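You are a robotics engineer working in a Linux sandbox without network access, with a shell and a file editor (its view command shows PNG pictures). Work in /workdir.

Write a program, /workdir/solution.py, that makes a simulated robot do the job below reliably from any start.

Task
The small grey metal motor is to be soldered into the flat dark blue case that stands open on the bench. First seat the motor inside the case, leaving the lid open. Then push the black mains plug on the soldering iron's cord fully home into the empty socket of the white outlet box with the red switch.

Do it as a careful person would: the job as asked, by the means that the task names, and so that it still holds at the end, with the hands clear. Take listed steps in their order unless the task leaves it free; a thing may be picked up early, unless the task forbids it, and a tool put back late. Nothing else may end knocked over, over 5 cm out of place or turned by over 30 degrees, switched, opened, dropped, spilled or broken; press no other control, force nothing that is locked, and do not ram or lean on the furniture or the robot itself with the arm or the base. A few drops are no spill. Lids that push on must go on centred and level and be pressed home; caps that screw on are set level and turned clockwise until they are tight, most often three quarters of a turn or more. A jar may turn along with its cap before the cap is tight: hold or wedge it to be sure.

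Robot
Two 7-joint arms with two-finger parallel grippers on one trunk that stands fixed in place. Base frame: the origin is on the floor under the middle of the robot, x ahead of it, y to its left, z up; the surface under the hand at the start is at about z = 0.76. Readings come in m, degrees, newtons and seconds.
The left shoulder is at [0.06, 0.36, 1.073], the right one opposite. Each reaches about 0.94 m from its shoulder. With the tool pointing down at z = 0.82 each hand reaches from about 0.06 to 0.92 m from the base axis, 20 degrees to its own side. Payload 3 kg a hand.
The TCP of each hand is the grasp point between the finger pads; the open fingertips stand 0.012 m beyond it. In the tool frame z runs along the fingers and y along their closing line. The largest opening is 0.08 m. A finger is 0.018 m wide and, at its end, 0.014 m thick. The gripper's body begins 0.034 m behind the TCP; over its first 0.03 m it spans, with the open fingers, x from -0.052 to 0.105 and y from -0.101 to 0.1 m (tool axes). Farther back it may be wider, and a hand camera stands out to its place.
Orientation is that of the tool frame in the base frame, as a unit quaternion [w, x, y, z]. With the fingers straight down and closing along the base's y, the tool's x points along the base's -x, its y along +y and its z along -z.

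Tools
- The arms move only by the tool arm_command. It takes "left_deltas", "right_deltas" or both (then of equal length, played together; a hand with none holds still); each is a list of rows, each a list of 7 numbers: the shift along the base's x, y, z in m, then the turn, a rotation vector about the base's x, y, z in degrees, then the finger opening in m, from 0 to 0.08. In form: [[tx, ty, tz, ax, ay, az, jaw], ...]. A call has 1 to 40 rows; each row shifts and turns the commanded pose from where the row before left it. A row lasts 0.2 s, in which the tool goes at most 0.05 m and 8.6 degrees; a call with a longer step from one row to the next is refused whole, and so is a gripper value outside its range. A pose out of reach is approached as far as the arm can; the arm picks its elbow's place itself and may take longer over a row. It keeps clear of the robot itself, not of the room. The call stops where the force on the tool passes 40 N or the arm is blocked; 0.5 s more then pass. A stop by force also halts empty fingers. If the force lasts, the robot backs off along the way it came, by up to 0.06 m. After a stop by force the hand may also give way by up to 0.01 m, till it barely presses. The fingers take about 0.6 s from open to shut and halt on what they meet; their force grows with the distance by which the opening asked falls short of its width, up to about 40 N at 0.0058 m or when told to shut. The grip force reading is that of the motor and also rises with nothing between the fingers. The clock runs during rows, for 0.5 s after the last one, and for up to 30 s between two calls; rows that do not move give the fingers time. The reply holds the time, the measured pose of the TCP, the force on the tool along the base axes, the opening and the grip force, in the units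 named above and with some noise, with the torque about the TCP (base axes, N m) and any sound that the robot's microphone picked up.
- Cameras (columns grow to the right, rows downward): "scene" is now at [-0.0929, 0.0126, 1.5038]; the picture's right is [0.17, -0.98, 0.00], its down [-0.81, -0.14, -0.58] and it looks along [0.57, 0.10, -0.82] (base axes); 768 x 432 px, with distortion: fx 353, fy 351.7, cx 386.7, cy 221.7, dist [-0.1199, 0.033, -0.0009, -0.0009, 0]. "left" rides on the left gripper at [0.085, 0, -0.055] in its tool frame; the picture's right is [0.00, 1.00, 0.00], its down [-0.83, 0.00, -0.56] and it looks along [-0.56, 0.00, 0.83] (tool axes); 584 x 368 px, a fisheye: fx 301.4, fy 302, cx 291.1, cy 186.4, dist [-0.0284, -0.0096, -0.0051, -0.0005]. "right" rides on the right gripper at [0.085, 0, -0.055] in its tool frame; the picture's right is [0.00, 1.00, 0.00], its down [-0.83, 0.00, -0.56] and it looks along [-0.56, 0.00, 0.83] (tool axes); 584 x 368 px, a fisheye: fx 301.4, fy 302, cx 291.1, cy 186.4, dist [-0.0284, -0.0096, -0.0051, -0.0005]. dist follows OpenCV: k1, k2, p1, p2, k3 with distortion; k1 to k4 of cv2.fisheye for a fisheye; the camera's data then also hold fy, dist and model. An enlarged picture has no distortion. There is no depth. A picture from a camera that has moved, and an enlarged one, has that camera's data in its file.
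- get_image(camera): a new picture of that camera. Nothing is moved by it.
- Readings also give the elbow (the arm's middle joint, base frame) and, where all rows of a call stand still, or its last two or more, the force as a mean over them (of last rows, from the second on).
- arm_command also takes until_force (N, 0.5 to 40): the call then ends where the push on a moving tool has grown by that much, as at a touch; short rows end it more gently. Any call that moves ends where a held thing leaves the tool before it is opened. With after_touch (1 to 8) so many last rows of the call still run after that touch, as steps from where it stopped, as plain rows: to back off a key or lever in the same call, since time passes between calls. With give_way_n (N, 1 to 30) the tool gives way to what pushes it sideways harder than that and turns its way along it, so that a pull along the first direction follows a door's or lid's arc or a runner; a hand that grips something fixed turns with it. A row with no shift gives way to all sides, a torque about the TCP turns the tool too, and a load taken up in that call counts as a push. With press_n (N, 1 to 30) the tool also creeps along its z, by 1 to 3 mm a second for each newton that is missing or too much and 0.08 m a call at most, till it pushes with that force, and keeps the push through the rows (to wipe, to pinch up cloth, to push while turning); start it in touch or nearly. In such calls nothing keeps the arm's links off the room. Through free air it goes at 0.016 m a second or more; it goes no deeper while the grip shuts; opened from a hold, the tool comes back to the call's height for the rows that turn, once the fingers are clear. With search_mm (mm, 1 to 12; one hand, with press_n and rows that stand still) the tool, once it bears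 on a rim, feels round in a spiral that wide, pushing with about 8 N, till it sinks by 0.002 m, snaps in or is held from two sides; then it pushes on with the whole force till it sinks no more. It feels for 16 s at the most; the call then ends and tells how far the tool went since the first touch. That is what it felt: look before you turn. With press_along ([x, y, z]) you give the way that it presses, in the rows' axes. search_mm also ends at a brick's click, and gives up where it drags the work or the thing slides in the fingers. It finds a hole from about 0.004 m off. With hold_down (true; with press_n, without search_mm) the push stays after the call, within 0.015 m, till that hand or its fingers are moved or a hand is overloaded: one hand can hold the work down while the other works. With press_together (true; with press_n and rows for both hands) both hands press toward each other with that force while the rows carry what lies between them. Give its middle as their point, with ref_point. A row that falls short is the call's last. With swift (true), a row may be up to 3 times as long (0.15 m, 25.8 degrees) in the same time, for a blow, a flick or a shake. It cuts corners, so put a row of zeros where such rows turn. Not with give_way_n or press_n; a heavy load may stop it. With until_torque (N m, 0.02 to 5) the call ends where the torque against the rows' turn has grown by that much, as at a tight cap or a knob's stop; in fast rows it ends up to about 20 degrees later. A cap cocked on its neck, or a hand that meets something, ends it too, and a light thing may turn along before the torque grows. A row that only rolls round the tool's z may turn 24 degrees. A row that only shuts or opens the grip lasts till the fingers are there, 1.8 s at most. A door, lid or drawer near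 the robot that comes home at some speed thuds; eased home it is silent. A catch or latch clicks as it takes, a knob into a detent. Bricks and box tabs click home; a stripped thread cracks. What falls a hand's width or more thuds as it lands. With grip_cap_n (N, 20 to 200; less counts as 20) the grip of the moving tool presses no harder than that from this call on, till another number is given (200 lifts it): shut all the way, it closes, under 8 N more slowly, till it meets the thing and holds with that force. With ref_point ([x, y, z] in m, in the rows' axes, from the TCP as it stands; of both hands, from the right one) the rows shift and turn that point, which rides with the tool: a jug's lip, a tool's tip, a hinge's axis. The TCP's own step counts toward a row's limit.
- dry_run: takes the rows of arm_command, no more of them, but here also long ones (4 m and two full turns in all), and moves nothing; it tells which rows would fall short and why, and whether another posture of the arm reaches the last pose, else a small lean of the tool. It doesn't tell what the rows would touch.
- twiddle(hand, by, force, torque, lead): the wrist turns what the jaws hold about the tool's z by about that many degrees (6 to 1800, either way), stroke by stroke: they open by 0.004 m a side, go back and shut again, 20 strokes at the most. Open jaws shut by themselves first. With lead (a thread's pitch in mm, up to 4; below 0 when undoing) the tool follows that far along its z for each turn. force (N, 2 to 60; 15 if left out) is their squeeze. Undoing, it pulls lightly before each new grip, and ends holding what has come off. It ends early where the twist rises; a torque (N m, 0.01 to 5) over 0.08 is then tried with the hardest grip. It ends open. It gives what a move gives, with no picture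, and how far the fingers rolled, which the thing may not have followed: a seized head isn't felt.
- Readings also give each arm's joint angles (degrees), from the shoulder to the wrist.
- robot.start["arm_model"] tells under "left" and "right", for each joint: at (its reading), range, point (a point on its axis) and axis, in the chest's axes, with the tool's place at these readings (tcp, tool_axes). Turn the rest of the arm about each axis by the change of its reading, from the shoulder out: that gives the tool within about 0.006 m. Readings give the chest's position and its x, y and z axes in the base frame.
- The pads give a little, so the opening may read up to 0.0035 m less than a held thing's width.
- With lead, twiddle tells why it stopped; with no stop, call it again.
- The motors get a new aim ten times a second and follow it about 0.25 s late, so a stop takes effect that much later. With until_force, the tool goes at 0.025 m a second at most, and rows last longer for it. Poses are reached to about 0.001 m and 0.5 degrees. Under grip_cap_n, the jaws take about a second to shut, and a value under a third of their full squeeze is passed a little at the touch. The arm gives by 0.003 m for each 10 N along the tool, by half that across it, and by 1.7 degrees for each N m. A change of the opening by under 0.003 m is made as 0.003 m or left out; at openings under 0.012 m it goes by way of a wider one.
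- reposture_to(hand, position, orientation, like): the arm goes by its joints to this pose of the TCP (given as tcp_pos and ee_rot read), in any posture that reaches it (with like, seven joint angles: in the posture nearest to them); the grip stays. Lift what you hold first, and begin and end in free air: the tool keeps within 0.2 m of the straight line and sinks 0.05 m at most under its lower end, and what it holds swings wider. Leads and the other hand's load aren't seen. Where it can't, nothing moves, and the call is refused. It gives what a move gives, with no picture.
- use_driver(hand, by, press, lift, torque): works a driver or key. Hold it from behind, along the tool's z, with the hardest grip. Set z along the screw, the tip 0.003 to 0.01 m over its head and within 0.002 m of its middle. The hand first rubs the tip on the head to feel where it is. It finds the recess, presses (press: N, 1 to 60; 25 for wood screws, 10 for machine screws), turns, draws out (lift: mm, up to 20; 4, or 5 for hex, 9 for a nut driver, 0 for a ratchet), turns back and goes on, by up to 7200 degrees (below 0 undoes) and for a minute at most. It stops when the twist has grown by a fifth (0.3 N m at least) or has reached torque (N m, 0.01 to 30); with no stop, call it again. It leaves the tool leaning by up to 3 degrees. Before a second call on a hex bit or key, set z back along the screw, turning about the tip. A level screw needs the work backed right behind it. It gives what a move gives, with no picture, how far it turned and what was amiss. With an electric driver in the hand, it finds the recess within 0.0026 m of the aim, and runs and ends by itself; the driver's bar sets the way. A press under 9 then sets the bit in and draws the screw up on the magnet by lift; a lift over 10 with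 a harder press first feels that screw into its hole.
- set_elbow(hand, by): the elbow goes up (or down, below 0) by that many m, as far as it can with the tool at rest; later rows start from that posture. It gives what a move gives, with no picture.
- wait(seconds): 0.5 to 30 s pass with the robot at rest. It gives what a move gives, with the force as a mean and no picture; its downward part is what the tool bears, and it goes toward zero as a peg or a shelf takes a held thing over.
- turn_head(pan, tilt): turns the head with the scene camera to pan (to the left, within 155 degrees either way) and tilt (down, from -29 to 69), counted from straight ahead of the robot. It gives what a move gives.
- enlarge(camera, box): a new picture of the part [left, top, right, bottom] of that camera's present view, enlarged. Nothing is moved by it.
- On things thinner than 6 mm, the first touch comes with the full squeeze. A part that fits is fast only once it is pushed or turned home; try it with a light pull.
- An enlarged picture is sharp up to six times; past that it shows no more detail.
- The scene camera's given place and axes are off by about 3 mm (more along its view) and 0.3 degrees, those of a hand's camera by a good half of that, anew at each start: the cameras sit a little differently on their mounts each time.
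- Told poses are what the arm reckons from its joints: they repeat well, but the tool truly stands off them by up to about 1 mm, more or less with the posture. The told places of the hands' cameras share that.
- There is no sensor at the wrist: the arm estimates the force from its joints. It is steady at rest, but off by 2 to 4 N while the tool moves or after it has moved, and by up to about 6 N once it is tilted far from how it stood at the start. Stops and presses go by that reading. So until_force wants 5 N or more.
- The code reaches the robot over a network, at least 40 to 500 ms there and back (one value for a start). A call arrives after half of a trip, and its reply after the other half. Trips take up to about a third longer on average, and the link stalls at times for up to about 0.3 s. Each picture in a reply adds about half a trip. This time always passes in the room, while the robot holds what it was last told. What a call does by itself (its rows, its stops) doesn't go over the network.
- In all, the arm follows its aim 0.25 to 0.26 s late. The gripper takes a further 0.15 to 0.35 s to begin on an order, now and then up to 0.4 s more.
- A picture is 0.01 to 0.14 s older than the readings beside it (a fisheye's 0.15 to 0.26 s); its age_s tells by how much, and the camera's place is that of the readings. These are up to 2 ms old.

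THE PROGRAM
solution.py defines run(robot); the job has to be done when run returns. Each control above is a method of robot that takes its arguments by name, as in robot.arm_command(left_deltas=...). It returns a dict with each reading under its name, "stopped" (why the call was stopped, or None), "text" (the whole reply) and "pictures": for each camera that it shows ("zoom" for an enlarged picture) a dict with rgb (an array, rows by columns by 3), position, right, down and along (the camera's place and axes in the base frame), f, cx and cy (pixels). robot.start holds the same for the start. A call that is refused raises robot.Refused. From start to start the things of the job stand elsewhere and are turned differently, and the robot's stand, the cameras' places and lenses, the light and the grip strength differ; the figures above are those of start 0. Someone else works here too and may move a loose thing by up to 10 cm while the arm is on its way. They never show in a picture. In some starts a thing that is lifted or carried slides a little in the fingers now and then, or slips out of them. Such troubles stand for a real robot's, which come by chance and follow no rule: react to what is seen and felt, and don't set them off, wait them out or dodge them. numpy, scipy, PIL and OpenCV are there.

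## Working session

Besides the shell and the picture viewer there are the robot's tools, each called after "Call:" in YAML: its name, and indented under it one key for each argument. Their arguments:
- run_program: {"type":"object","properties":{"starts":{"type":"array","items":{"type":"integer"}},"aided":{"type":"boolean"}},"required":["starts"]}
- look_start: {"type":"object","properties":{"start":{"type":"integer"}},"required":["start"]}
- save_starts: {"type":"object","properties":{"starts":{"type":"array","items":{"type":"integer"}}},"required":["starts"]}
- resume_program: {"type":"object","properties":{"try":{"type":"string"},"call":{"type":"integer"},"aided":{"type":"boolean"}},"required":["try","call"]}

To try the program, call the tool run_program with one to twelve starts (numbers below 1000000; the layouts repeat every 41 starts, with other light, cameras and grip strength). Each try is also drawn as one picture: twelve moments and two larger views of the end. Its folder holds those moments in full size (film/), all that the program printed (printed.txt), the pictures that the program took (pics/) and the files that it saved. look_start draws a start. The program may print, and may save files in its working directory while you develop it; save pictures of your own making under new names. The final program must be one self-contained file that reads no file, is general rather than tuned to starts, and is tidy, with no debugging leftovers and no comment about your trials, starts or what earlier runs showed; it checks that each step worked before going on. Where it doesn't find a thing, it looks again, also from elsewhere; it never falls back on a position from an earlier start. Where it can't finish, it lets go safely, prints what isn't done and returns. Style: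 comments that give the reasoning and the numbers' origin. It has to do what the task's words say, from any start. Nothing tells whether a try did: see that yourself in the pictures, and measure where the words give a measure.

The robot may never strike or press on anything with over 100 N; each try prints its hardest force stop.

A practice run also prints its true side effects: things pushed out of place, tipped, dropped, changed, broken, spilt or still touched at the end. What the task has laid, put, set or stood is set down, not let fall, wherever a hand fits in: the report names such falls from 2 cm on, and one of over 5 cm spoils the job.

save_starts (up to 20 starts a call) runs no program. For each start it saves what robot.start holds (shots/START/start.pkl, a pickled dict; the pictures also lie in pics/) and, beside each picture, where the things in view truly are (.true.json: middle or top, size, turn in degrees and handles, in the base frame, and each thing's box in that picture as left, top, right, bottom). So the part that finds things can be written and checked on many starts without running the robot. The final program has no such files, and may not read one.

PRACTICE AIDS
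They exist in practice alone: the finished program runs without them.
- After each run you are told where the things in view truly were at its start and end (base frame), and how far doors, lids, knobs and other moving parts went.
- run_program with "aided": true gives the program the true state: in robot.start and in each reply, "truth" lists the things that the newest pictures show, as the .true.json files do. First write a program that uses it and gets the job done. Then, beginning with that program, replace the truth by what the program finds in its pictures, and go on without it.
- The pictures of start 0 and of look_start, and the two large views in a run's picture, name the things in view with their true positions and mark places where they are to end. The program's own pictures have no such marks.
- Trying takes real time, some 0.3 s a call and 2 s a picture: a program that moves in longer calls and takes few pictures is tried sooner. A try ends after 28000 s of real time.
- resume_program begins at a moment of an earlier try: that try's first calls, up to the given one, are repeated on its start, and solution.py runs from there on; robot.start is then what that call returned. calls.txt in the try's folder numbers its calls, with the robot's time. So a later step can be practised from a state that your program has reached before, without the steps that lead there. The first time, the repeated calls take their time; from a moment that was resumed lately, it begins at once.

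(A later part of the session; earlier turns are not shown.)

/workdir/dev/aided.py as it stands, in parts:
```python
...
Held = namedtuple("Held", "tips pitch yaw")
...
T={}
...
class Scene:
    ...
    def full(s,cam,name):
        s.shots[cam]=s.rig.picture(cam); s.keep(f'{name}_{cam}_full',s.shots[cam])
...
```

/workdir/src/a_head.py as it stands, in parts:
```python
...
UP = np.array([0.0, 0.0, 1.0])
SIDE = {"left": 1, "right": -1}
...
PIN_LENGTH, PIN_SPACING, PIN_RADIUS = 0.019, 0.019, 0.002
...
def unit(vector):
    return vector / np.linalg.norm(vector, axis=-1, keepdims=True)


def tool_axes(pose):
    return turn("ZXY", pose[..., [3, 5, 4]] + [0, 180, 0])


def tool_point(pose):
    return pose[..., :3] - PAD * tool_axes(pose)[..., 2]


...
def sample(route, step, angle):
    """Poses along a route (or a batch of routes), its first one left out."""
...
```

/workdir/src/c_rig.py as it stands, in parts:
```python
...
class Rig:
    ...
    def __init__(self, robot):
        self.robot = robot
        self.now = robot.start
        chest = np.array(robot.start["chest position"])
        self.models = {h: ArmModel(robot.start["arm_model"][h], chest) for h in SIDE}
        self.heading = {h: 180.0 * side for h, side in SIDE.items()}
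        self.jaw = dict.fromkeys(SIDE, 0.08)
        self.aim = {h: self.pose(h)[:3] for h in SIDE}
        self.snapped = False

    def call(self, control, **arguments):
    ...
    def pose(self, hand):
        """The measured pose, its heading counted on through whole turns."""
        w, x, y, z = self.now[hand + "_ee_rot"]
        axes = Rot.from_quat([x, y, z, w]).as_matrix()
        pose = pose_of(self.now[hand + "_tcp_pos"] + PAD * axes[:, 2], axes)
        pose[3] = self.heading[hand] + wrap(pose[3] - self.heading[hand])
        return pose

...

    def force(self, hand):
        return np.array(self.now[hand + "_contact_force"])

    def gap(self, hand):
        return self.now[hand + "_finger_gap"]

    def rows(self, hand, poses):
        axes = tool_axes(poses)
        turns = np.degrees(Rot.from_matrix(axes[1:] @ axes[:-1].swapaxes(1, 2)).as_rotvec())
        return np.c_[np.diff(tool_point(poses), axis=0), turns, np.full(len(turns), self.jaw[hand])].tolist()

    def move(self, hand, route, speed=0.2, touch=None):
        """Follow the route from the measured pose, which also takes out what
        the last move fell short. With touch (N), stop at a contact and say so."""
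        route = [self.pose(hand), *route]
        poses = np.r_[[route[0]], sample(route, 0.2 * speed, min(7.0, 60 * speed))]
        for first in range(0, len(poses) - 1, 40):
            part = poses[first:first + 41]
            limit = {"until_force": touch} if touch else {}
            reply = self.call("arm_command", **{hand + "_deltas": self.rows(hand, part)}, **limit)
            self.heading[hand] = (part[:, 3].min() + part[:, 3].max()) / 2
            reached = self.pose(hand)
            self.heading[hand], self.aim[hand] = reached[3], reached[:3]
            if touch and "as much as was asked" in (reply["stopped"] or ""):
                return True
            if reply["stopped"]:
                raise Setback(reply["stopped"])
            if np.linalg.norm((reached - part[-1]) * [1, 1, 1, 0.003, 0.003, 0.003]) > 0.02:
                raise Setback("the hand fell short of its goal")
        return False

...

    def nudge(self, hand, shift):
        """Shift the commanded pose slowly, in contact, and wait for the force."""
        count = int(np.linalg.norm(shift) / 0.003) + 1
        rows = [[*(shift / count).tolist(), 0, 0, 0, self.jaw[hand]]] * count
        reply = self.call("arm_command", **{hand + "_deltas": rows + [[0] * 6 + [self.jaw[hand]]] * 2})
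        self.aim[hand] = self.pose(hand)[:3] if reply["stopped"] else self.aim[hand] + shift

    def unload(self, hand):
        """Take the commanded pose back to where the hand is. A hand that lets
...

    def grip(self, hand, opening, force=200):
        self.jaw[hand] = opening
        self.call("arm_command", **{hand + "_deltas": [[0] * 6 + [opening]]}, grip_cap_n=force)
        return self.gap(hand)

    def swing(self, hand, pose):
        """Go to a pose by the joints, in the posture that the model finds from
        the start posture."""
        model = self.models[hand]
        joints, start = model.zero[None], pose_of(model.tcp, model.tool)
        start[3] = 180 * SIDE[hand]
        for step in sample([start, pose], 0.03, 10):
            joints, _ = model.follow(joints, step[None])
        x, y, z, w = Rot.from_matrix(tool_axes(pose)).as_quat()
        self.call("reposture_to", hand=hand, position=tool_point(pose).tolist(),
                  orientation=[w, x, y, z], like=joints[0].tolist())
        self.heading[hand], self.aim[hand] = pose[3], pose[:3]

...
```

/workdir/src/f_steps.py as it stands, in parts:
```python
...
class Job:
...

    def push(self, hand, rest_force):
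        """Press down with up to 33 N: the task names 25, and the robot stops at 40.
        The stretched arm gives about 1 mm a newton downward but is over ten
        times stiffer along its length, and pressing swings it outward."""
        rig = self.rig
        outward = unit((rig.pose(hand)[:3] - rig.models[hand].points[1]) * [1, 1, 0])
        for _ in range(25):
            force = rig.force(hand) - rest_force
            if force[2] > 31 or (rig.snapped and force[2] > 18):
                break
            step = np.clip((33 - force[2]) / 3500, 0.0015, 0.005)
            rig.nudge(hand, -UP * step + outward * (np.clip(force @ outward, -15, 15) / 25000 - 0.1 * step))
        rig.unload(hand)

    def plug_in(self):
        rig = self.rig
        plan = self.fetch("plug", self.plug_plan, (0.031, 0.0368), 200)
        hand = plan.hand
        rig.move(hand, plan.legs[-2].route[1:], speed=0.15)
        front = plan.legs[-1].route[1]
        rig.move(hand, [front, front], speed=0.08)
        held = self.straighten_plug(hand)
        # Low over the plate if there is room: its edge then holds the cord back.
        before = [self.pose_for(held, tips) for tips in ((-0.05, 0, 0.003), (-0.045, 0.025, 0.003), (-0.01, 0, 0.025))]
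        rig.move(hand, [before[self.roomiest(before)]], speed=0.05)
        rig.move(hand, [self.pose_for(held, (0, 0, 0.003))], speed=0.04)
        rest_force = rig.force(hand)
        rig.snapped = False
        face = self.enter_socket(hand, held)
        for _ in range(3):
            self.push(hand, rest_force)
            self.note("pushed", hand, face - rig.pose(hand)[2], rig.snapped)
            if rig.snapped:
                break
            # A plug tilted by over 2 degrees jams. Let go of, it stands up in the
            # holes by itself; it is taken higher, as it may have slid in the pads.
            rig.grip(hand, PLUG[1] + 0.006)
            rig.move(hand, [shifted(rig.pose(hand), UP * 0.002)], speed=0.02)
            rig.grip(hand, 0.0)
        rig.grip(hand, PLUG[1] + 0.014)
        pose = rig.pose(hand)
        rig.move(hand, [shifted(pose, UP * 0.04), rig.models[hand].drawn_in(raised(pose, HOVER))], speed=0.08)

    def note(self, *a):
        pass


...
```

```bash
cd /workdir && cat dev/aided.py dev/mock.py dev/sheet.py dev/build_aided.sh
```

```text
import pickle, time
Held = namedtuple("Held", "tips pitch yaw")
def project(c,P):
    d=np.atleast_2d(P)-c['position']
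    x,y,z=d@c['right'],d@c['down'],d@c['along']
    k=c.get('dist'); fy=c.get('fy',c['f'])
    if c.get('model')=='fisheye':
        r=np.hypot(x,y); t=np.arctan2(r,z); td=t*(1+k[0]*t**2+k[1]*t**4+k[2]*t**6+k[3]*t**8); u,v=x/r*td,y/r*td
    else:
        u,v=x/z,y/z
        if c.get('model')=='radial':
            r2=u*u+v*v; g=1+k[0]*r2+k[1]*r2**2+k[4]*r2**3
            u,v=u*g+2*k[2]*u*v+k[3]*(r2+2*u*u),v*g+k[2]*(r2+2*v*v)+2*k[3]*u*v
    return np.c_[c['cx']+c['f']*u,c['cy']+fy*v]
T={}
_call=Rig.call
def _c(self,control,**kw):
    r=_call(self,control,**kw)
    for t in r.get('truth',[]) or []: T[t['name']]=t
    tx=r['text']
    if control!='dry_run' and ((r['stopped'] and 'as much as' not in r['stopped']) or 'leant' in tx or 'out of reach' in tx or 'thud' in tx):
        print(r['clock'],control,[l[:110] for l in tx.split('\n') if not l.startswith(('left_','right_','chest','head','clock')) and 'joints allow' not in l])
    return r
Rig.call=_c
LOOPS={(.696,.156),(.752,.159),(.714,.081),(.705,-.01),(.688,-.067),(.718,.007),(.73,.04),(.654,.091),(.672,.144),(.577,.163),(.619,.047)}
class Scene:
    def __init__(s,rig):
        s.rig=rig; s.socket=None; s.n=0; s.shots={}
        for t in rig.robot.start['truth']: T[t['name']]=t
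    def keep(s,name,pic):
        s.n+=1; d=dict(pic); d['truth']=dict(T); d['poses']={h:s.rig.pose(h) for h in SIDE}; d['gaps']={h:s.rig.gap(h) for h in SIDE}
        pickle.dump(d,open(f'p{s.n:02d}_{name}.pkl','wb')); cv2.imwrite(f'p{s.n:02d}_{name}.jpg',pic['rgb'][...,::-1])
    def full(s,cam,name):
        s.shots[cam]=s.rig.picture(cam); s.keep(f'{name}_{cam}_full',s.shots[cam])
    def zoom(s,cam,P,radius,name):
        c=s.shots[cam]; u,v=project(c,np.array(P))[0]; H,W=c['rgb'].shape[:2]
        half=min(max(c['f']*radius/np.linalg.norm(P-c['position']),40),H/2-1); u=np.clip(u,half,W-half-1); v=np.clip(v,half,H-half-1)
        z=s.rig.call('enlarge',camera=cam,box=[int(u-half),int(v-half),int(u+half),int(v+half)])['pictures']['zoom']; s.keep(f'{name}_{cam}',z)
    def update(s):
        c=T['flat bit case']; s.case=np.r_[c['centre'][:2],c['yaw'],T.get('bit case lid',{}).get('now',95.)]
        m=T['small motor']; s.motor=np.r_[np.array(m['centre'])-level(m['yaw'])*.0035+[0,0,.0005],m['yaw']]
        t=T['soldering iron plug']; tilt=-t['tilt'] if t['tilt']>20 else 0
        s.plug=np.r_[t['centre'],t['yaw']+90,0,tilt]; s.plug[:3]+=plug_axes(s.plug)[:,2]*.0095
    def find_socket(s):
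        s.rig.call('turn_head',pan=0,tilt=46); s.full('scene','first')
        s.socket=np.r_[T['socket']['centre'][:2],PLATE_TOP,0]; s.zoom('scene',np.array([.7,0,.76]),.4,'area'); s.zoom('scene',s.socket[:3],.11,'socket')
        s.cord_loops=tuple(T['soldering iron plug']['centre'][:2]) in LOOPS; s.front=tuple(T['soldering iron plug']['centre'][:2])==(.66,-.068)
    def survey(s,things):
        for cam in('scene','left','right'): s.full(cam,'survey')
        s.update()
        for t in things:
            for cam in('scene','left','right'): s.zoom(cam,getattr(s,t)[:3],.06,t)
    def look_closely(s,hand,thing):
        s.full(hand,'close'); s.update(); s.zoom(hand,getattr(s,thing)[:3],.06,'close'+thing)
    def case_stayed(s,hand):
        old=s.case; s.full(hand,'overcase'); s.update(); return np.abs((old-s.case)*[1,1,.001,.001]).max()<.003
    def obstacles(s,*soft):
        P=[case_skin(s.case),s.socket[:3]+[0,-.027,-.026]+box_skin(np.array([.09,.146,.03]),.01)]
        if 'plug' in soft: P.append(s.plug[:3]+box_skin(PLUG)@plug_axes(s.plug).T)
        return np.concatenate(P)
    def plug_bearing(s,p):
        b=bearing(p[:2]-s.case[:2]); return b+360 if b<-135 or (b<0 and s.front) else b
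    def held_plug(s,hand):
        s.full(hand,'held'); pose=s.rig.pose(hand); s.zoom(hand,pose[:3]+[.02,0,0],.045,'held'); t=T['soldering iron plug']
        c=np.array(t['centre']); tilt=t['tilt']; fwd=(c-pose[:3])[0]
        if tilt<12 and fwd<.0075: tilt=-tilt
        pl=np.r_[c,0,0,tilt]; tips=c-plug_axes(pl)[:,2]*.0215
        print('held',t['centre'],t['yaw'],tilt,'hand',pose.round(3))
        return Held(tool_axes(pose).T@(tips-pose[:3]),pose[4]-tilt,0.)
def _note(s,what,hand,*a):
    t=T['soldering iron plug']; print(what,np.round(a,4),t['centre'],t['tilt'])
    if not s.rig.snapped:
        o='left' if hand=='right' else 'right'; s.seen.full(hand,'stall'); s.seen.zoom(hand,s.seen.socket[:3],.05,'stall')
Job.note=_note
_choose=Job.choose
def _ch(s,plans,obs):
    t=time.time(); p=_choose(s,plans,obs)
    print('plan',len(plans),f'{time.time()-t:.0f}s',p and f'{p.hand} {p.cost:.2f} {p.opening} {p.grasp[3:5].round()} {p.legs[-1].route[-1][3:5].round()} {p.legs[-2].route[-1][2]:.2f}')
    return p
Job.choose=_ch
def run(robot):
    j=Job(robot)
    try:
        j.survey('motor','plug'); j.seat_motor()
        j.survey('motor','plug'); j.plug_in()
        j.survey('plug')
    except Setback as e: print('SETBACK',e)
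    j.seen.full('scene','end'); j.seen.zoom('scene',j.seen.socket[:3]-[.12,0,0],.2,'end')
import sys,json,pickle,time,importlib; sys.path.insert(0,'/workdir')
import numpy as np
import solution as S
from scipy.spatial.transform import Rotation as Rot
def truth(s):
    T={}
    for c in ['scene','left','right']:
        for t in json.load(open(f'/workdir/shots/{s}/pics/000_{c}.true.json'))['things']: T.setdefault(t['name'],t)
    return T
class Mock:
    class Refused(Exception): pass
    def __init__(s,n):
        s.start=pickle.load(open(f'/workdir/shots/{n}/start.pkl','rb')); s.start['truth']=list(truth(n).values()); s.st=dict(s.start); s.st['text']=''
        s.m={h:S.ArmModel(s.start['arm_model'][h],np.array(s.start['chest position'])) for h in S.SIDE}
    def arm_command(s,**kw):
        for h in S.SIDE:
            for r in kw.get(h+'_deltas',[]):
                assert np.linalg.norm(r[:3])<=.05 and np.linalg.norm(r[3:6])<=8.6
                w,x,y,z=s.st[h+'_ee_rot']; R=Rot.from_rotvec(r[3:6],degrees=True)*Rot.from_quat([x,y,z,w]); p=np.array(s.st[h+'_tcp_pos'])+r[:3]
                q,miss=s.m[h].follow(np.array([s.st[h+'_joint angles']]),S.pose_of(p+.004*R.as_matrix()[:,2],R.as_matrix())[None])
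                assert miss[0]<.005,(h,p)
                x,y,z,w=R.as_quat(); s.st.update({h+'_ee_rot':[w,x,y,z],h+'_tcp_pos':p,h+'_joint angles':q[0]})
        return dict(s.st)
    def dry_run(s,**kw): return {'text':'','stopped':None}
    def turn_head(s,**kw): return dict(s.st)
if __name__=='__main__':
  S.Scene.full=lambda *a:None; S.Scene.zoom=lambda *a:None
  for n in map(int,sys.argv[1:]) if sys.argv[1:] else range(30):
    S.T.clear(); j=S.Job(Mock(n)); j.survey(); print(n,end=' '); j.motor_plan(); print('  ',end=' '); j.plug_plan()
import sys,cv2,numpy as np,glob
out=sys.argv[1]; cols=int(sys.argv[2]); S=int(sys.argv[3]); fs=sys.argv[4:]
ims=[]
for f in fs:
    im=cv2.imread(f); k=S/max(im.shape[:2]); im=cv2.resize(im,None,fx=k,fy=k,interpolation=cv2.INTER_AREA)
    ims.append(im)
H=max(i.shape[0] for i in ims)
o=[]
for f,im in zip(fs,ims):
    c=np.zeros((H,S,3),np.uint8); c[:im.shape[0],:im.shape[1]]=im[:,:S]
    cv2.putText(c,'/'.join(f.split('/')[1:])[-30:-4],(4,16),0,.5,(0,255,0),1); o.append(c)
while len(o)%cols: o.append(np.zeros_like(o[0]))
cv2.imwrite(out,np.vstack([np.hstack(o[i:i+cols]) for i in range(0,len(o),cols)]))
cd /workdir; cat src/a_head.py src/c_rig.py src/e_job.py src/f_steps.py dev/aided.py > solution.py
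```

```bash
cd /workdir && ls runs/014_start20 runs/014_start0 runs/014_start1; cat runs/014_start20/printed.txt; python3 dev/sheet.py /tmp/a.png 3 500 runs/014_start20/p*stall*.jpg
```

```text
runs/014_start0:
calls.txt
film
film.png
p01_first_scene_full.jpg
p01_first_scene_full.pkl
p02_area_scene.jpg
p02_area_scene.pkl
p03_socket_scene.jpg
p03_socket_scene.pkl
p04_survey_scene_full.jpg
p04_survey_scene_full.pkl
p05_survey_left_full.jpg
p05_survey_left_full.pkl
p06_survey_right_full.jpg
p06_survey_right_full.pkl
p07_motor_scene.jpg
p07_motor_scene.pkl
p08_motor_left.jpg
p08_motor_left.pkl
p09_motor_right.jpg
p09_motor_right.pkl
p10_plug_scene.jpg
p10_plug_scene.pkl
p11_plug_left.jpg
p11_plug_left.pkl
p12_plug_right.jpg
p12_plug_right.pkl
p13_close_right_full.jpg
p13_close_right_full.pkl
p14_closemotor_right.jpg
p14_closemotor_right.pkl
p15_close_right_full.jpg
p15_close_right_full.pkl
p16_closemotor_right.jpg
p16_closemotor_right.pkl
p17_overcase_right_full.jpg
p17_overcase_right_full.pkl
p18_survey_scene_full.jpg
p18_survey_scene_full.pkl
p19_survey_left_full.jpg
p19_survey_left_full.pkl
p20_survey_right_full.jpg
p20_survey_right_full.pkl
p21_motor_scene.jpg
p21_motor_scene.pkl
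p22_motor_left.jpg
p22_motor_left.pkl
p23_motor_right.jpg
p23_motor_right.pkl
p24_plug_scene.jpg
p24_plug_scene.pkl
p25_plug_left.jpg
p25_plug_left.pkl
p26_plug_right.jpg
p26_plug_right.pkl
p27_close_left_full.jpg
p27_close_left_full.pkl
p28_closeplug_left.jpg
p28_closeplug_left.pkl
p29_held_left_full.jpg
p29_held_left_full.pkl
p30_held_left.jpg
p30_held_left.pkl
p31_survey_scene_full.jpg
p31_survey_scene_full.pkl
p32_survey_left_full.jpg
p32_survey_left_full.pkl
p33_survey_right_full.jpg
p33_survey_right_full.pkl
p34_plug_scene.jpg
p34_plug_scene.pkl
p35_plug_left.jpg
p35_plug_left.pkl
p36_plug_right.jpg
p36_plug_right.pkl
p37_end_scene_full.jpg
p37_end_scene_full.pkl
p38_end_scene.jpg
p38_end_scene.pkl
pics
printed.txt
solution.py

runs/014_start1:
calls.txt
film
film.png
p01_first_scene_full.jpg
p01_first_scene_full.pkl
p02_area_scene.jpg
p02_area_scene.pkl
p03_socket_scene.jpg
p03_socket_scene.pkl
p04_survey_scene_full.jpg
p04_survey_scene_full.pkl
p05_survey_left_full.jpg
p05_survey_left_full.pkl
p06_survey_right_full.jpg
p06_survey_right_full.pkl
p07_motor_scene.jpg
p07_motor_scene.pkl
p08_motor_left.jpg
p08_motor_left.pkl
p09_motor_right.jpg
p09_motor_right.pkl
p10_plug_scene.jpg
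p10_plug_scene.pkl
p11_plug_left.jpg
p11_plug_left.pkl
p12_plug_right.jpg
p12_plug_right.pkl
p13_close_left_full.jpg
p13_close_left_full.pkl
p14_closemotor_left.jpg
p14_closemotor_left.pkl
p15_end_scene_full.jpg
p15_end_scene_full.pkl
p16_end_scene.jpg
p16_end_scene.pkl
pics
printed.txt
solution.py

runs/014_start20:
calls.txt
film
film.png
p01_first_scene_full.jpg
p01_first_scene_full.pkl
p02_area_scene.jpg
p02_area_scene.pkl
p03_socket_scene.jpg
p03_socket_scene.pkl
p04_survey_scene_full.jpg
p04_survey_scene_full.pkl
p05_survey_left_full.jpg
p05_survey_left_full.pkl
p06_survey_right_full.jpg
p06_survey_right_full.pkl
p07_motor_scene.jpg
p07_motor_scene.pkl
p08_motor_left.jpg
p08_motor_left.pkl
p09_motor_right.jpg
p09_motor_right.pkl
p10_plug_scene.jpg
p10_plug_scene.pkl
p11_plug_left.jpg
p11_plug_left.pkl
p12_plug_right.jpg
p12_plug_right.pkl
p13_close_left_full.jpg
p13_close_left_full.pkl
p14_closemotor_left.jpg
p14_closemotor_left.pkl
p15_overcase_left_full.jpg
p15_overcase_left_full.pkl
p16_survey_scene_full.jpg
p16_survey_scene_full.pkl
p17_survey_left_full.jpg
p17_survey_left_full.pkl
p18_survey_right_full.jpg
p18_survey_right_full.pkl
p19_motor_scene.jpg
p19_motor_scene.pkl
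p20_motor_left.jpg
p20_motor_left.pkl
p21_motor_right.jpg
p21_motor_right.pkl
p22_plug_scene.jpg
p22_plug_scene.pkl
p23_plug_left.jpg
p23_plug_left.pkl
p24_plug_right.jpg
p24_plug_right.pkl
p25_close_left_full.jpg
p25_close_left_full.pkl
p26_closeplug_left.jpg
p26_closeplug_left.pkl
p27_held_left_full.jpg
p27_held_left_full.pkl
p28_held_left.jpg
p28_held_left.pkl
p29_held_left_full.jpg
p29_held_left_full.pkl
p30_held_left.jpg
p30_held_left.pkl
p31_stall_left_full.jpg
p31_stall_left_full.pkl
p32_stall_left.jpg
p32_stall_left.pkl
p33_stall_left_full.jpg
p33_stall_left_full.pkl
p34_stall_left.jpg
p34_stall_left.pkl
p35_stall_left_full.jpg
p35_stall_left_full.pkl
p36_stall_left.jpg
p36_stall_left.pkl
p37_survey_scene_full.jpg
p37_survey_scene_full.pkl
p38_survey_left_full.jpg
p38_survey_left_full.pkl
p39_survey_right_full.jpg
p39_survey_right_full.pkl
p40_plug_scene.jpg
p40_plug_scene.pkl
p41_plug_left.jpg
p41_plug_left.pkl
p42_plug_right.jpg
p42_plug_right.pkl
p43_end_scene_full.jpg
p43_end_scene_full.pkl
p44_end_scene.jpg
p44_end_scene.pkl
pics
printed.txt
solution.py
plan 1124 1s left 0.52 0.04 [ 37. -20.] [ 84. -20.] 0.89
plan 1124 1s left 0.41 0.04 [ 37. -20.] [ 84. -20.] 0.89
plan 160 1s left 1.19 0.05 [149.  10.] [ 0. 32.] 0.89
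plan 160 1s left 1.10 0.05 [149.  10.] [ 0. 32.] 0.89
held [0.829, 0.04, 0.838] -89.0 21 hand [ 0.817  0.039  0.846 -0.157 31.938  0.284]
held [0.824, 0.04, 0.834] -90.0 -6 hand [8.1700e-01 4.0000e-02 8.4600e-01 3.4000e-02 3.4189e+01 1.1000e-01]
pushed [0.0053 0.    ] [0.881, 0.04, 0.817] 12
pushed [0.0079 0.    ] [0.884, 0.04, 0.813] 3
pushed [0.0108 0.    ] [0.885, 0.04, 0.808] 1
```

View /tmp/a.png

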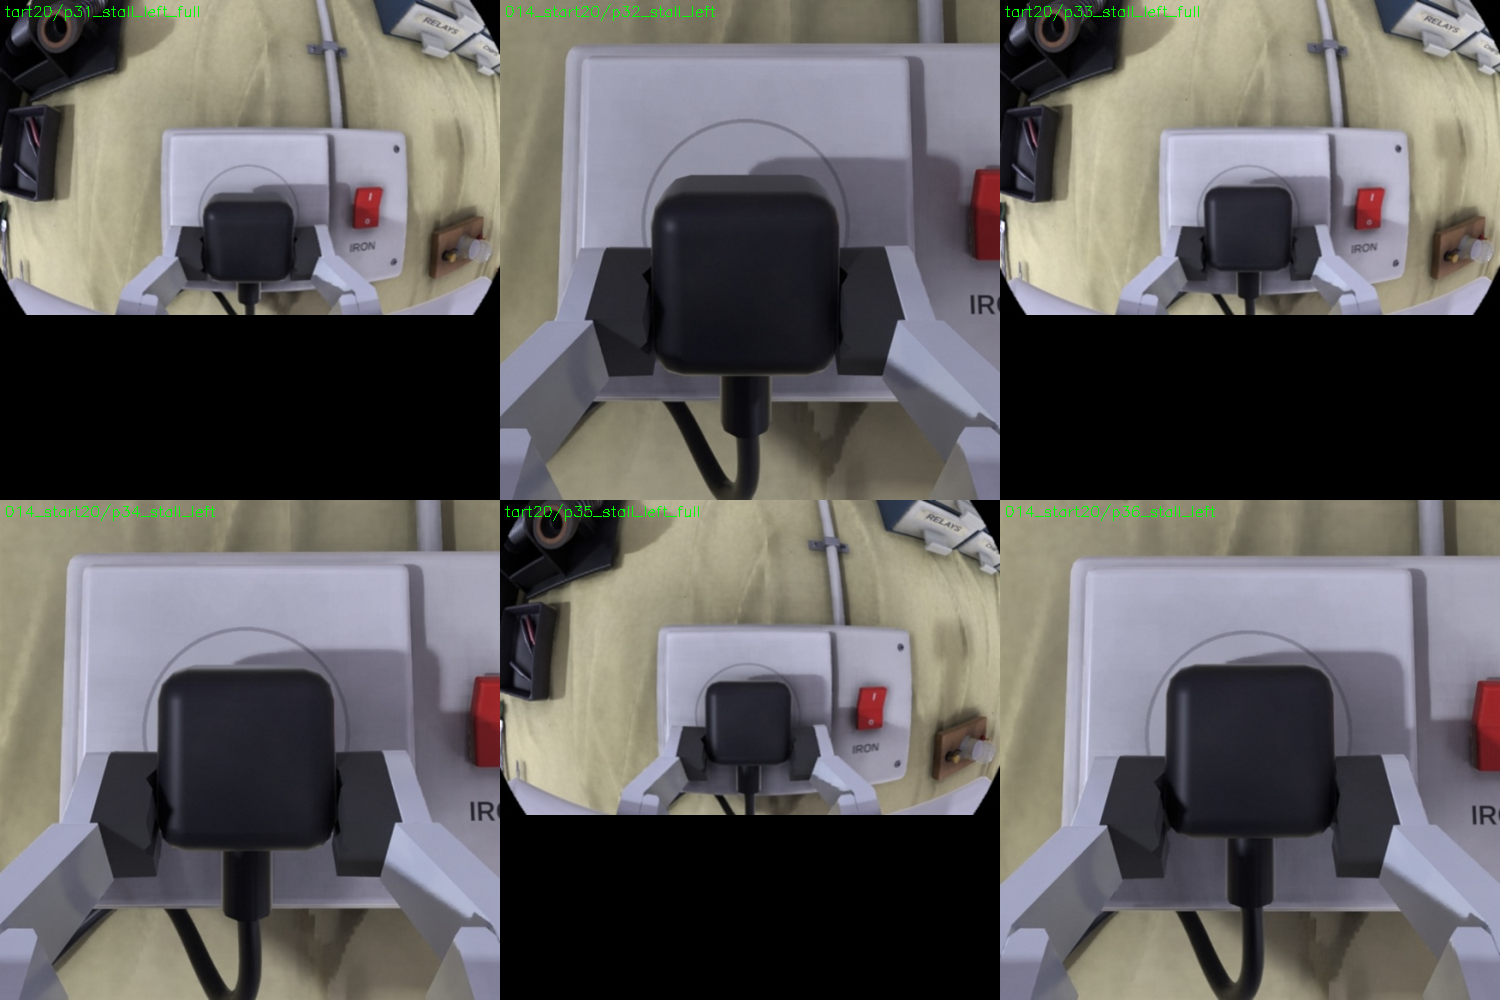

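```bash
cd /workdir && tail -75 runs/014_start20/calls.txt | cut -c1-220; python3 - <<'E'
import pickle,glob,numpy as np
for f in sorted(glob.glob('runs/014_start20/p*stall*full.pkl'))+sorted(glob.glob('runs/014_start20/p*held*full.pkl')):
    d=pickle.load(open(f,'rb')); print(f,d['poses']['left'].round(4),d['gaps'],d['truth']['soldering iron plug'])
E
```

```text
82 121.0 s arm_command
83 122.2 s arm_command
84 123.4 s arm_command
85 126.0 s arm_command
86 127.1 s arm_command
87 128.3 s arm_command
88 130.7 s arm_command
89 131.7 s arm_command
90 132.9 s arm_command
91 135.2 s arm_command
92 136.2 s arm_command
93 137.4 s arm_command
94 138.7 s arm_command
95 140.9 s arm_command
96 142.0 s arm_command
97 143.2 s arm_command
98 144.5 s arm_command
99 145.7 s arm_command
100 147.8 s arm_command
101 149.5 s arm_command
102 151.1 s arm_command
103 152.7 s arm_command
104 154.3 s arm_command
105 155.7 s arm_command
106 157.2 s arm_command
107 158.6 s arm_command
108 161.4 s arm_command
109 161.8 s get_image
110 162.2 s enlarge
111 164.1 s arm_command
112 165.1 s arm_command
113 166.5 s arm_command
114 168.2 s arm_command
115 169.8 s arm_command
116 171.4 s arm_command
117 173.1 s arm_command
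118 174.7 s arm_command
119 176.2 s arm_command
120 177.6 s arm_command
121 179.0 s arm_command
122 182.0 s arm_command
123 182.3 s get_image
124 182.8 s enlarge
125 184.6 s arm_command
126 185.7 s arm_command
127 187.1 s arm_command
128 188.8 s arm_command
129 190.4 s arm_command
130 192.0 s arm_command
131 193.6 s arm_command
132 195.0 s arm_command
133 196.4 s arm_command
134 197.9 s arm_command
135 199.3 s arm_command
136 202.3 s arm_command
137 204.5 s arm_command
138 204.9 s get_image
139 205.4 s enlarge
140 207.7 s arm_command
141 208.7 s arm_command
142 210.1 s arm_command
143 211.6 s arm_command
144 213.6 s arm_command
145 213.9 s dry_run
146 219.6 s arm_command
147 219.9 s dry_run
148 223.9 s arm_command
149 224.2 s get_image
150 224.7 s get_image
151 225.3 s get_image
152 225.7 s enlarge
153 226.2 s enlarge
154 226.6 s enlarge
155 227.1 s get_image
156 227.6 s enlarge
runs/014_start20/p31_stall_left_full.pkl [8.73200e-01 3.92000e-02 8.28200e-01 3.90000e-02 3.97704e+01 1.07800e-01] {'left': 0.034, 'right': 0.0799} {'name': 'soldering iron plug', 'centre': [0.881, 0.04, 0.817], 'size': [0.034, 0.034, 0.043], 'yaw': -90.0, 'tilt': 12, 'foot_top_z': [0.793, 0.842]}
runs/014_start20/p33_stall_left_full.pkl [ 8.73800e-01  3.91000e-02  8.25600e-01 -1.76400e-01  3.98778e+01
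  1.85900e-01] {'left': 0.034, 'right': 0.0799} {'name': 'soldering iron plug', 'centre': [0.884, 0.04, 0.813], 'size': [0.034, 0.034, 0.043], 'yaw': -90.0, 'tilt': 3, 'foot_top_z': [0.79, 0.835]}
runs/014_start20/p35_stall_left_full.pkl [8.73100e-01 3.89000e-02 8.22700e-01 1.46800e-01 3.98782e+01 6.86000e-02] {'left': 0.0332, 'right': 0.0799} {'name': 'soldering iron plug', 'centre': [0.885, 0.04, 0.808], 'size': [0.034, 0.034, 0.043], 'yaw': -90.0, 'tilt': 1, 'foot_top_z': [0.786, 0.83]}
runs/014_start20/p27_held_left_full.pkl [ 0.8168  0.0391  0.8461 -0.1574 31.9376  0.2835] {'left': 0.034, 'right': 0.0799} {'name': 'soldering iron plug', 'centre': [0.829, 0.04, 0.838], 'size': [0.034, 0.034, 0.043], 'yaw': -89.0, 'tilt': 21, 'foot_top_z': [0.811, 0.864]}
runs/014_start20/p29_held_left_full.pkl [8.17200e-01 4.00000e-02 8.45800e-01 3.37000e-02 3.41886e+01 1.09500e-01] {'left': 0.034, 'right': 0.0799} {'name': 'soldering iron plug', 'centre': [0.824, 0.04, 0.834], 'size': [0.034, 0.034, 0.043], 'yaw': -90.0, 'tilt': 6, 'foot_top_z': [0.811, 0.857]}
```

```bash
cd /workdir && cat dev/exp2.py; sed -n 1,30p dev/base.py; cat runs/014_start0/printed.txt; tail -32 runs/014_start0/calls.txt | tr '\n' ';'
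```

```text
def tp(x):
    t=x.T.get('soldering iron plug'); return t and (t['centre'],t['yaw'],t['tilt'])
def run(robot):
    x=X(robot); h='left'; D='left_deltas'
    def c(rows,**kw):
        rep=x.note(robot.arm_command(**{D:rows},**kw)); print(rep[h+'_tcp_pos'],rep[h+'_contact_force'],tp(x),'snap' in rep['text'],(rep['stopped'] or '')[:70]); return rep
    rep=c([[0]*7]*2); F0=np.array(rep[h+'_contact_force']); F=F0*0
    for i in range(26):
        d=np.r_[np.clip(F[:2]*.0001,-.001,.001),-.004 if F[2]<4 else -.002]
        rep=c([[*d,0,0,0,0]]+[[0]*7]*2); F=np.array(rep[h+'_contact_force'])-F0
        if rep['stopped'] or F[2]>35: break
    for i in range(8):
        d=np.clip(F*.0003,-.006,.006)
        rep=c([[*d,0,0,0,0]]+[[0]*7]*2); F=np.array(rep[h+'_contact_force'])-F0
        if np.linalg.norm(F)<4: break
    c([[0,0,0,0,0,0,.05]])
import pickle, json, time
import numpy as np, cv2
from scipy.spatial.transform import Rotation as Rot

def quatR(q): return Rot.from_quat([q[1],q[2],q[3],q[0]]).as_matrix()
def down(yaw, pitch=0.):
    # yaw 0: camera on robot side. pitch>0: about tool y
    return Rot.from_euler('z',yaw,degrees=True).as_matrix()@np.diag([-1.,1,-1])@Rot.from_euler('y',pitch,degrees=True).as_matrix()
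class X:
    def __init__(s,robot):
        s.r=robot; s.last=robot.start; s.jaw={'left':.08,'right':.08}; s.T={}; s.n=0; s.note(robot.start)
    def note(s,rep):
        for t in rep.get('truth',[]) or []:
            s.T[t['name']]=t
        if 'left_tcp_pos' in rep: s.last=rep
        return rep
    def pose(s,h): return np.array(s.last[h+'_tcp_pos']),quatR(s.last[h+'_ee_rot'])
    def move(s,h,p,R=None,jaw=None,step=.04,**kw):
        p0,R0=s.pose(h)
        if R is None: R=R0
        if jaw is not None: s.jaw[h]=jaw
        d=np.array(p)-p0; rv=np.degrees(Rot.from_matrix(R@R0.T).as_rotvec())
        n=max(1,int(np.ceil(max(np.linalg.norm(d)/step,np.linalg.norm(rv)/8))))
        rows=[[*(d/n).tolist(),*(rv/n).tolist(),s.jaw[h]]]*n
        for i in range(0,n,40):
            rep=s.note(s.r.arm_command(**{h+'_deltas':rows[i:i+40]},**kw))
        return rep
    def save(s,name,pic):
        pickle.dump(pic,open(name+'.pkl','wb')); cv2.imwrite(name+'.png',pic['rgb'][...,::-1])
def project(c,P):
plan 1264 1s right 0.66 0.04 [ 52. -20.] [-93. -20.] 0.89
plan 1264 1s right 0.53 0.04 [-128.  -20.] [-93. -20.] 0.89
plan 1264 1s right 0.43 0.04 [-128.  -20.] [-93. -20.] 0.89
plan 76 1s left 1.62 0.05 [-50.  32.] [ 0. 32.] 0.89
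plan 76 1s left 1.52 0.05 [-50.  32.] [ 0. 32.] 0.89
held [0.825, 0.04, 0.834] 90.0 1 hand [ 8.1700e-01  4.0000e-02  8.4700e-01 -3.2000e-02  3.2158e+01 -1.1000e-01]
pushed [0.0193 1.    ] [0.885, 0.04, 0.804] 0
65 84.1 s arm_command;66 85.7 s arm_command;67 87.4 s arm_command;68 89.3 s arm_command;69 94.1 s arm_command;70 95.5 s arm_command;71 95.6 s get_image;72 95.8 s enlarge;73 96.8 s arm_command;74 98.8 s arm_command;75 99.8 s arm_command;76 102.0 s arm_command;77 103.3 s arm_command;78 104.7 s arm_command;79 106.1 s arm_command;80 107.5 s arm_command;81 108.9 s arm_command;82 110.7 s arm_command;83 112.3 s arm_command;84 114.5 s arm_command;85 114.6 s dry_run;86 119.3 s arm_command;87 119.4 s dry_run;88 123.2 s arm_command;89 123.3 s get_image;90 123.4 s get_image;91 123.6 s get_image;92 123.7 s enlarge;93 123.9 s enlarge;94 124.0 s enlarge;95 124.2 s get_image;96 124.3 s enlarge;
```

```bash
cd /workdir && cat > dev/exp3.py <<'E'
def run(robot):
    st=pickle.load(open('/workdir/shots/20/start.pkl','rb'))
    robot.start['arm_model']=st['arm_model']; robot.start.setdefault('truth',[])
    j=Job(robot); rig=j.rig; h='left'; rig.heading[h]=0; rig.jaw[h]=0
    def show(tag):
        t=T['soldering iron plug']; print(tag,rig.pose(h)[:3].round(4),rig.pose(h)[3:].round(1),rig.force(h),rig.now['left_moment'],rig.gap(h),t['centre'],t['tilt'],rig.snapped)
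    rig.nudge(h,np.zeros(3)); show('0'); F0=rig.force(h)
    outward = unit((rig.pose(h)[:3] - rig.models[h].points[1]) * [1, 1, 0])
    for _ in range(14):
        force = rig.force(h)-F0
        if force[2]>36 or rig.snapped: break
        step = np.clip((33 - force[2]) / 3500, 0.0015, 0.005)
        rig.nudge(h, -UP * step + outward * (np.clip(force @ outward, -15, 15) / 25000 - 0.1 * step)); show('p')
    rig.unload(h); show('u')
E
cat src/a_head.py src/c_rig.py src/e_job.py src/f_steps.py dev/aided.py dev/exp3.py > solution.py
```

```text
(no output)
```

Call:
resume_program:
  try: "014_start20"
  call: 127
  aided: true

```text
start 20: the program ran to its end; ended at 209 s after 13 calls; force stops 0; side effects: iron plug is still touched; picture: runs/015_start20/film.png
truly, at the start (base frame, m): small motor middle [0.292, 0.102, 0.77], turned -143.0 degrees; flat bit case middle [0.554, 0.136, 0.768], turned 84.0 degrees; soldering iron plug middle [0.73, 0.04, 0.781], turned 59.0 degrees; socket middle [0.885, 0.04, 0.79], turned -90.0 degrees; bit case lid middle [0.549, 0.092, 0.816], turned to 95.0 degrees (shut 0.0, open 95.0); steel parts dish middle [0.67, -0.18, 0.77], turned -90.0 degrees; white solvent dish middle [0.59, -0.29, 0.777], turned -90.0 degrees; soldering iron cord middle [0.61, 0.28, 0.765]; large screwdriver middle [0.71, 0.335, 0.771], turned -15.0 degrees; blue bottle cap middle [0.75, -0.295, 0.871], turned -90.0 degrees; nipper handle middle [0.715, 0.34, 0.778], turned to 29.8 degrees (shut 0.0, open 30.0); small screwdriver middle [0.733, 0.292, 0.767], turned -18.0 degrees; alcohol bottle middle [0.75, -0.295, 0.818], turned -90.0 degrees; spliced stiff wire middle [0.772, -0.194, 0.763], turned -82.0 degrees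; wire nippers middle [0.708, 0.387, 0.767], turned 5.0 degrees
truly, at the end (base frame, m): small motor middle [0.556, 0.139, 0.775], turned -96.0 degrees; flat bit case middle [0.554, 0.136, 0.768], turned 84.0 degrees; soldering iron plug middle [0.885, 0.04, 0.804], turned -90.0 degrees; socket middle [0.885, 0.04, 0.79], turned -90.0 degrees; test lamp middle [0.84, -0.145, 0.784], turned -85.0 degrees; black bit tray middle [0.922, 0.237, 0.772], turned -93.0 degrees; soldering iron stand middle [1.028, 0.203, 0.803], turned -82.0 degrees; stand solder reel middle [1.03, 0.225, 0.812], turned to 0.0 degrees (shut -720.0, open 720.0); spliced stiff wire middle [0.772, -0.194, 0.763], turned -82.0 degrees; capacitors drawer middle [1.089, -0.121, 0.834], slid to 0.0 (shut 0.0, open 0.105); relays drawer middle [1.089, -0.121, 0.779], slid to 0.0 (shut 0.0, open 0.105); cells drawer middle [1.089, -0.121, 0.889], slid to 0.0 (shut 0.0, open 0.105); small green module middle [0.962, 0.309, 0.784], turned -84.0 degrees; small screwdriver middle [0.733, 0.292, 0.767], turned -18.0 degrees; steel parts dish middle [0.67, -0.18, 0.77], turned -90.0 degrees; copper coil middle [1.02, 0.305, 0.792], turned 9.0 degrees
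truly, parts that move: bit case lid turns from 0 (shut) to 95 (open) degrees: 95 at the start, 95 to 95 on the way, 95 at the end; nipper handle turns from 0 (shut) to 30 (open) degrees: 29.8 at the start, 29.8 to 29.8 on the way, 29.8 at the end; bench outlet switch turns from -12 (shut) to 12 (open) degrees: -12 at the start, -12 to -12 on the way, -12 at the end; stand solder reel turns from -720 (shut) to 720 (open) degrees: 0 at the start, 0 to 0 on the way, 0 at the end; cells drawer slides from 0 (shut) to 105 (open) mm: 0 at the start, 0 to 0 on the way, 0 at the end; capacitors drawer slides from 0 (shut) to 105 (open) mm: 0 at the start, 0 to 0 on the way, 0 at the end; relays drawer slides from 0 (shut) to 105 (open) mm: 0 at the start, 0 to 0 on the way, 0 at the end
0 [0.8728 0.0389 0.8279] [ 0.2 39.9  0.2] [-0.3 -0.6 -0.9] [0.1, -0.02, -0.12] 0.0332 [0.885, 0.039, 0.813] 2 False
p [0.8726 0.0389 0.8269] [ 0.2 40.   0.2] [-3.   0.8  5.2] [0.17, -0.02, -0.05] 0.0332 [0.885, 0.039, 0.812] 2 False
p [0.8725 0.039  0.8256] [-0.1 40.3  0. ] [-0.5 -0.2  9.4] [0.16, -0.1, -0.17] 0.0332 [0.884, 0.04, 0.81] 2 False
p [0.8725 0.039  0.8253] [-0.1 40.4  0. ] [-2.7  1.4 15.4] [0.19, 0.0, -0.16] 0.0332 [0.884, 0.04, 0.81] 2 False
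p [0.8724 0.039  0.8252] [-0.1 40.7  0. ] [-2.6  2.1 21.6] [0.3, -0.04, -0.18] 0.0332 [0.884, 0.04, 0.81] 2 False
p [0.8721 0.0391 0.8247] [-0.1 40.9  0. ] [-3.9  3.2 25.6] [0.33, -0.02, -0.2] 0.0332 [0.884, 0.04, 0.81] 3 False
p [0.8721 0.0391 0.8246] [-0.  40.9 -0.1] [-5.2  4.  28.4] [0.34, 0.09, -0.18] 0.0332 [0.884, 0.04, 0.81] 2 False
p [0.8721 0.0391 0.8246] [-0.  40.9 -0.1] [-2.1  3.4 29.5] [0.35, 0.03, -0.07] 0.0332 [0.884, 0.04, 0.81] 2 False
p [0.8721 0.0392 0.8245] [-0.  41.  -0.1] [-3.5  4.3 32.2] [0.34, 0.03, -0.11] 0.0332 [0.884, 0.04, 0.81] 2 False
p [0.8721 0.0392 0.8245] [-0.  41.1 -0.1] [-4.4  4.7 33.7] [0.34, 0.02, -0.11] 0.0332 [0.884, 0.04, 0.81] 2 False
p [0.8721 0.0393 0.8244] [ 0.  41.3 -0.3] [-1.1  3.2 35.6] [0.31, 0.0, -0.16] 0.0332 [0.884, 0.04, 0.81] 2 False
u [0.8723 0.0391 0.8167] [ 0.3 39.9  0.1] [-13.1   2.6   7.2] [0.31, 0.54, 0.12] 0.0335 [0.885, 0.04, 0.804] 0 True
```

```bash
cd /workdir && python3 - <<'E'
import re
p='src/c_rig.py'; s=open(p).read()
s=s.replace('''self.aim = {h: self.pose(h)[:3] for h in SIDE}''','''self.aim = {h: self.pose(h) for h in SIDE}       # the commanded poses''')
s=s.replace('''    def force(self, hand):
        return np.array(self.now[hand + "_contact_force"])
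''','''    def load(self, hand):
        """The force on the tool and the torque about the TCP, as two rows."""
        return np.array([self.now[hand + "_contact_force"], self.now[hand + "_moment"]])
''')
s=s.replace("self.heading[hand], self.aim[hand] = reached[3], reached[:3]","self.heading[hand], self.aim[hand] = reached[3], reached")
s=s.replace("self.heading[hand], self.aim[hand] = pose[3], pose[:3]","self.heading[hand], self.aim[hand] = pose[3], pose")
a=s.index("    def nudge("); b=s.index("    def grip(")
s=s[:a]+'''    def nudge(self, hand, change):
        """Change the commanded pose slowly, in contact, and wait for the force."""
        goal = self.aim[hand] + change
        poses = np.r_[[self.aim[hand]], sample([self.aim[hand], goal], 0.003, 1.0), [goal, goal]]
        reply = self.call("arm_command", **{hand + "_deltas": self.rows(hand, poses)})
        self.aim[hand] = self.pose(hand) if reply["stopped"] else goal

    def unload(self, hand):
        """Take the commanded pose back to where the hand is. A hand that lets
        go while it presses would leap onto what lies under it."""
        for _ in range(3):
            give = self.pose(hand) - self.aim[hand]
            if np.linalg.norm(give[:3]) < 0.0015:
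                break
            self.nudge(hand, give)

'''+s[b:]
open(p,'w').write(s)
p='src/f_steps.py'; s=open(p).read()
a=s.index("    def push("); b=s.index("    def plug_in(")
s=s[:a]+'''    def push(self, hand, held, rest_load):
        """Press down with up to 33 N: the task names 25, and the robot stops at 40.
        The stretched arm gives about 1 mm a newton downward but is over ten
        times stiffer along its length; pressing swings it outward and pitches
        the hand, which would wedge the pins. So the hand turns with whatever
        twists the pins, and at the full force it also rocks a little."""
        rig = self.rig
        outward = unit((rig.pose(hand)[:3] - rig.models[hand].points[1]) * [1, 1, 0])
        rocking = [-1.0, -1.0, 2.0, 1.5, -1.5]
        for _ in range(25):
            pose, (force, torque) = rig.pose(hand), rig.load(hand) - rest_load
            self.note("push", hand, force, torque)
            if not rocking or (rig.snapped and force[2] > 15):
                break
            pins = pose[:3] + tool_axes(pose) @ held.tips + UP * PIN_LENGTH / 2
            spin = np.clip(1.7 * (torque - np.cross(pins - tool_point(pose), force)), -1, 1) * [0.5, 1, 0]
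            step = np.clip((33 - force[2]) / 3500, 0.0015, 0.005)
            if force[2] > 31:
                spin[1], step = -rocking.pop(0), 0.0
            shift = np.cross(np.radians(spin), pose[:3] - pins) - UP * step
            shift += outward * (np.clip(force @ outward, -15, 15) / 25000 - 0.1 * step)
            rig.nudge(hand, np.r_[shift, 0, -spin[1], spin[0]])
        rig.unload(hand)

'''+s[b:]
s=s.replace("rest_force = rig.force(hand)","rest_load = rig.load(hand)").replace("self.push(hand, rest_force)","self.push(hand, held, rest_load)")
open(p,'w').write(s)
E
cat > dev/exp3.py <<'E'
def _n(s,what,h,*a):
    rig=s.rig; t=T['soldering iron plug']; print(rig.pose(h)[:3].round(4),rig.pose(h)[4:].round(1),rig.aim[h][4].round(1),*[np.round(x,2) for x in a],t['centre'][2],t['tilt'],rig.snapped)
Job.note=_n
def run(robot):
    st=pickle.load(open('/workdir/shots/20/start.pkl','rb'))
    robot.start['arm_model']=st['arm_model']; robot.start.setdefault('truth',[])
    j=Job(robot); rig=j.rig; h='left'; rig.heading[h]=0; rig.jaw[h]=0; rig.aim[h]=rig.pose(h)
    rig.nudge(h,np.zeros(6)); pose=rig.pose(h); t=T['soldering iron plug']
    j.push(h,Held(tool_axes(pose).T@(np.array(t['centre'])-[0,0,.0215]-pose[:3]),40,0),rig.load(h)); j.note('',h,rig.load(h)[0])
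E
cat src/a_head.py src/c_rig.py src/e_job.py src/f_steps.py dev/aided.py dev/exp3.py > solution.py
```

```text
(no output)
```

Call:
resume_program:
  try: "014_start20"
  call: 113
  aided: true

```text
start 20: the program ran to its end; ended at 180 s after 8 calls; force stops 0; side effects: iron plug is still touched; picture: runs/016_start20/film.png
truly, at the start (base frame, m): small motor middle [0.292, 0.102, 0.77], turned -143.0 degrees; flat bit case middle [0.554, 0.136, 0.768], turned 84.0 degrees; soldering iron plug middle [0.73, 0.04, 0.781], turned 59.0 degrees; socket middle [0.885, 0.04, 0.79], turned -90.0 degrees; bit case lid middle [0.549, 0.092, 0.816], turned to 95.0 degrees (shut 0.0, open 95.0); steel parts dish middle [0.67, -0.18, 0.77], turned -90.0 degrees; white solvent dish middle [0.59, -0.29, 0.777], turned -90.0 degrees; soldering iron cord middle [0.61, 0.28, 0.765]; large screwdriver middle [0.71, 0.335, 0.771], turned -15.0 degrees; blue bottle cap middle [0.75, -0.295, 0.871], turned -90.0 degrees; nipper handle middle [0.715, 0.34, 0.778], turned to 29.8 degrees (shut 0.0, open 30.0); small screwdriver middle [0.733, 0.292, 0.767], turned -18.0 degrees; alcohol bottle middle [0.75, -0.295, 0.818], turned -90.0 degrees; spliced stiff wire middle [0.772, -0.194, 0.763], turned -82.0 degrees; wire nippers middle [0.708, 0.387, 0.767], turned 5.0 degrees
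truly, at the end (base frame, m): small motor middle [0.556, 0.139, 0.775], turned -96.0 degrees; flat bit case middle [0.554, 0.136, 0.768], turned 84.0 degrees; soldering iron plug middle [0.885, 0.04, 0.804], turned -90.0 degrees; socket middle [0.885, 0.04, 0.79], turned -90.0 degrees; test lamp middle [0.84, -0.145, 0.784], turned -85.0 degrees; black bit tray middle [0.922, 0.237, 0.772], turned -93.0 degrees; soldering iron stand middle [1.028, 0.203, 0.803], turned -82.0 degrees; stand solder reel middle [1.03, 0.225, 0.812], turned to 0.0 degrees (shut -720.0, open 720.0); spliced stiff wire middle [0.772, -0.194, 0.763], turned -82.0 degrees; capacitors drawer middle [1.089, -0.121, 0.834], slid to 0.0 (shut 0.0, open 0.105); relays drawer middle [1.089, -0.121, 0.779], slid to 0.0 (shut 0.0, open 0.105); cells drawer middle [1.089, -0.121, 0.889], slid to 0.0 (shut 0.0, open 0.105); small green module middle [0.962, 0.309, 0.784], turned -84.0 degrees; small screwdriver middle [0.733, 0.292, 0.767], turned -18.0 degrees; steel parts dish middle [0.67, -0.18, 0.77], turned -90.0 degrees; copper coil middle [1.02, 0.305, 0.792], turned 9.0 degrees
truly, parts that move: bit case lid turns from 0 (shut) to 95 (open) degrees: 95 at the start, 95 to 95 on the way, 95 at the end; nipper handle turns from 0 (shut) to 30 (open) degrees: 29.8 at the start, 29.8 to 29.8 on the way, 29.8 at the end; bench outlet switch turns from -12 (shut) to 12 (open) degrees: -12 at the start, -12 to -12 on the way, -12 at the end; stand solder reel turns from -720 (shut) to 720 (open) degrees: 0 at the start, 0 to 0 on the way, 0 at the end; cells drawer slides from 0 (shut) to 105 (open) mm: 0 at the start, 0 to 0 on the way, 0 at the end; capacitors drawer slides from 0 (shut) to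 105 (open) mm: 0 at the start, 0 to 0 on the way, 0 at the end; relays drawer slides from 0 (shut) to 105 (open) mm: 0 at the start, 0 to 0 on the way, 0 at the end
[0.8735 0.0394 0.8307] [39.8  0.1] 39.8 [0. 0. 0.] [0. 0. 0.] 0.818 3 False
[0.873  0.0395 0.8298] [40.2  0.1] 39.8 [ 1.3 -1.1  5.9] [ 0.09  0.02 -0.01] 0.817 4 False
[0.8732 0.0393 0.8287] [40.2  0.1] 39.5 [-0.7  0.2 11. ] [ 0.14  0.13 -0.01] 0.816 4 False
[0.8736 0.0392 0.8259] [39.9 -0. ] 39.1 [-1.3  1.7 14.7] [ 0.09  0.24 -0.26] 0.813 3 False
[0.8737 0.039  0.8248] [39.5  0.4] 38.4 [-0.6  2.1 20. ] [ 0.18  0.28 -0.18] 0.812 3 False
[0.8733 0.0393 0.8199] [38.6  0.1] 37.5 [-1.1  1.8 18.8] [-0.1   0.36 -0.11] 0.808 1 False
[0.8737 0.0394 0.8161] [37.9 -0.1] 36.6 [ 0.2  0.2 18.8] [-0.09  0.2   0.04] 0.804 1 True
[0.8737 0.0393 0.8161] [37.9 -0. ] 37.9 [0.5 0.2 1.5] 0.804 1 True
```

```bash
cd /workdir && python3 dev/sheet.py /tmp/a.png 4 400 runs/014_start20/p0[2357]*.jpg runs/014_start20/p0[89]*.jpg runs/014_start20/p1[0-5]*.jpg runs/014_start20/p2[0678]*.jpg
```

```text
(no output)
```

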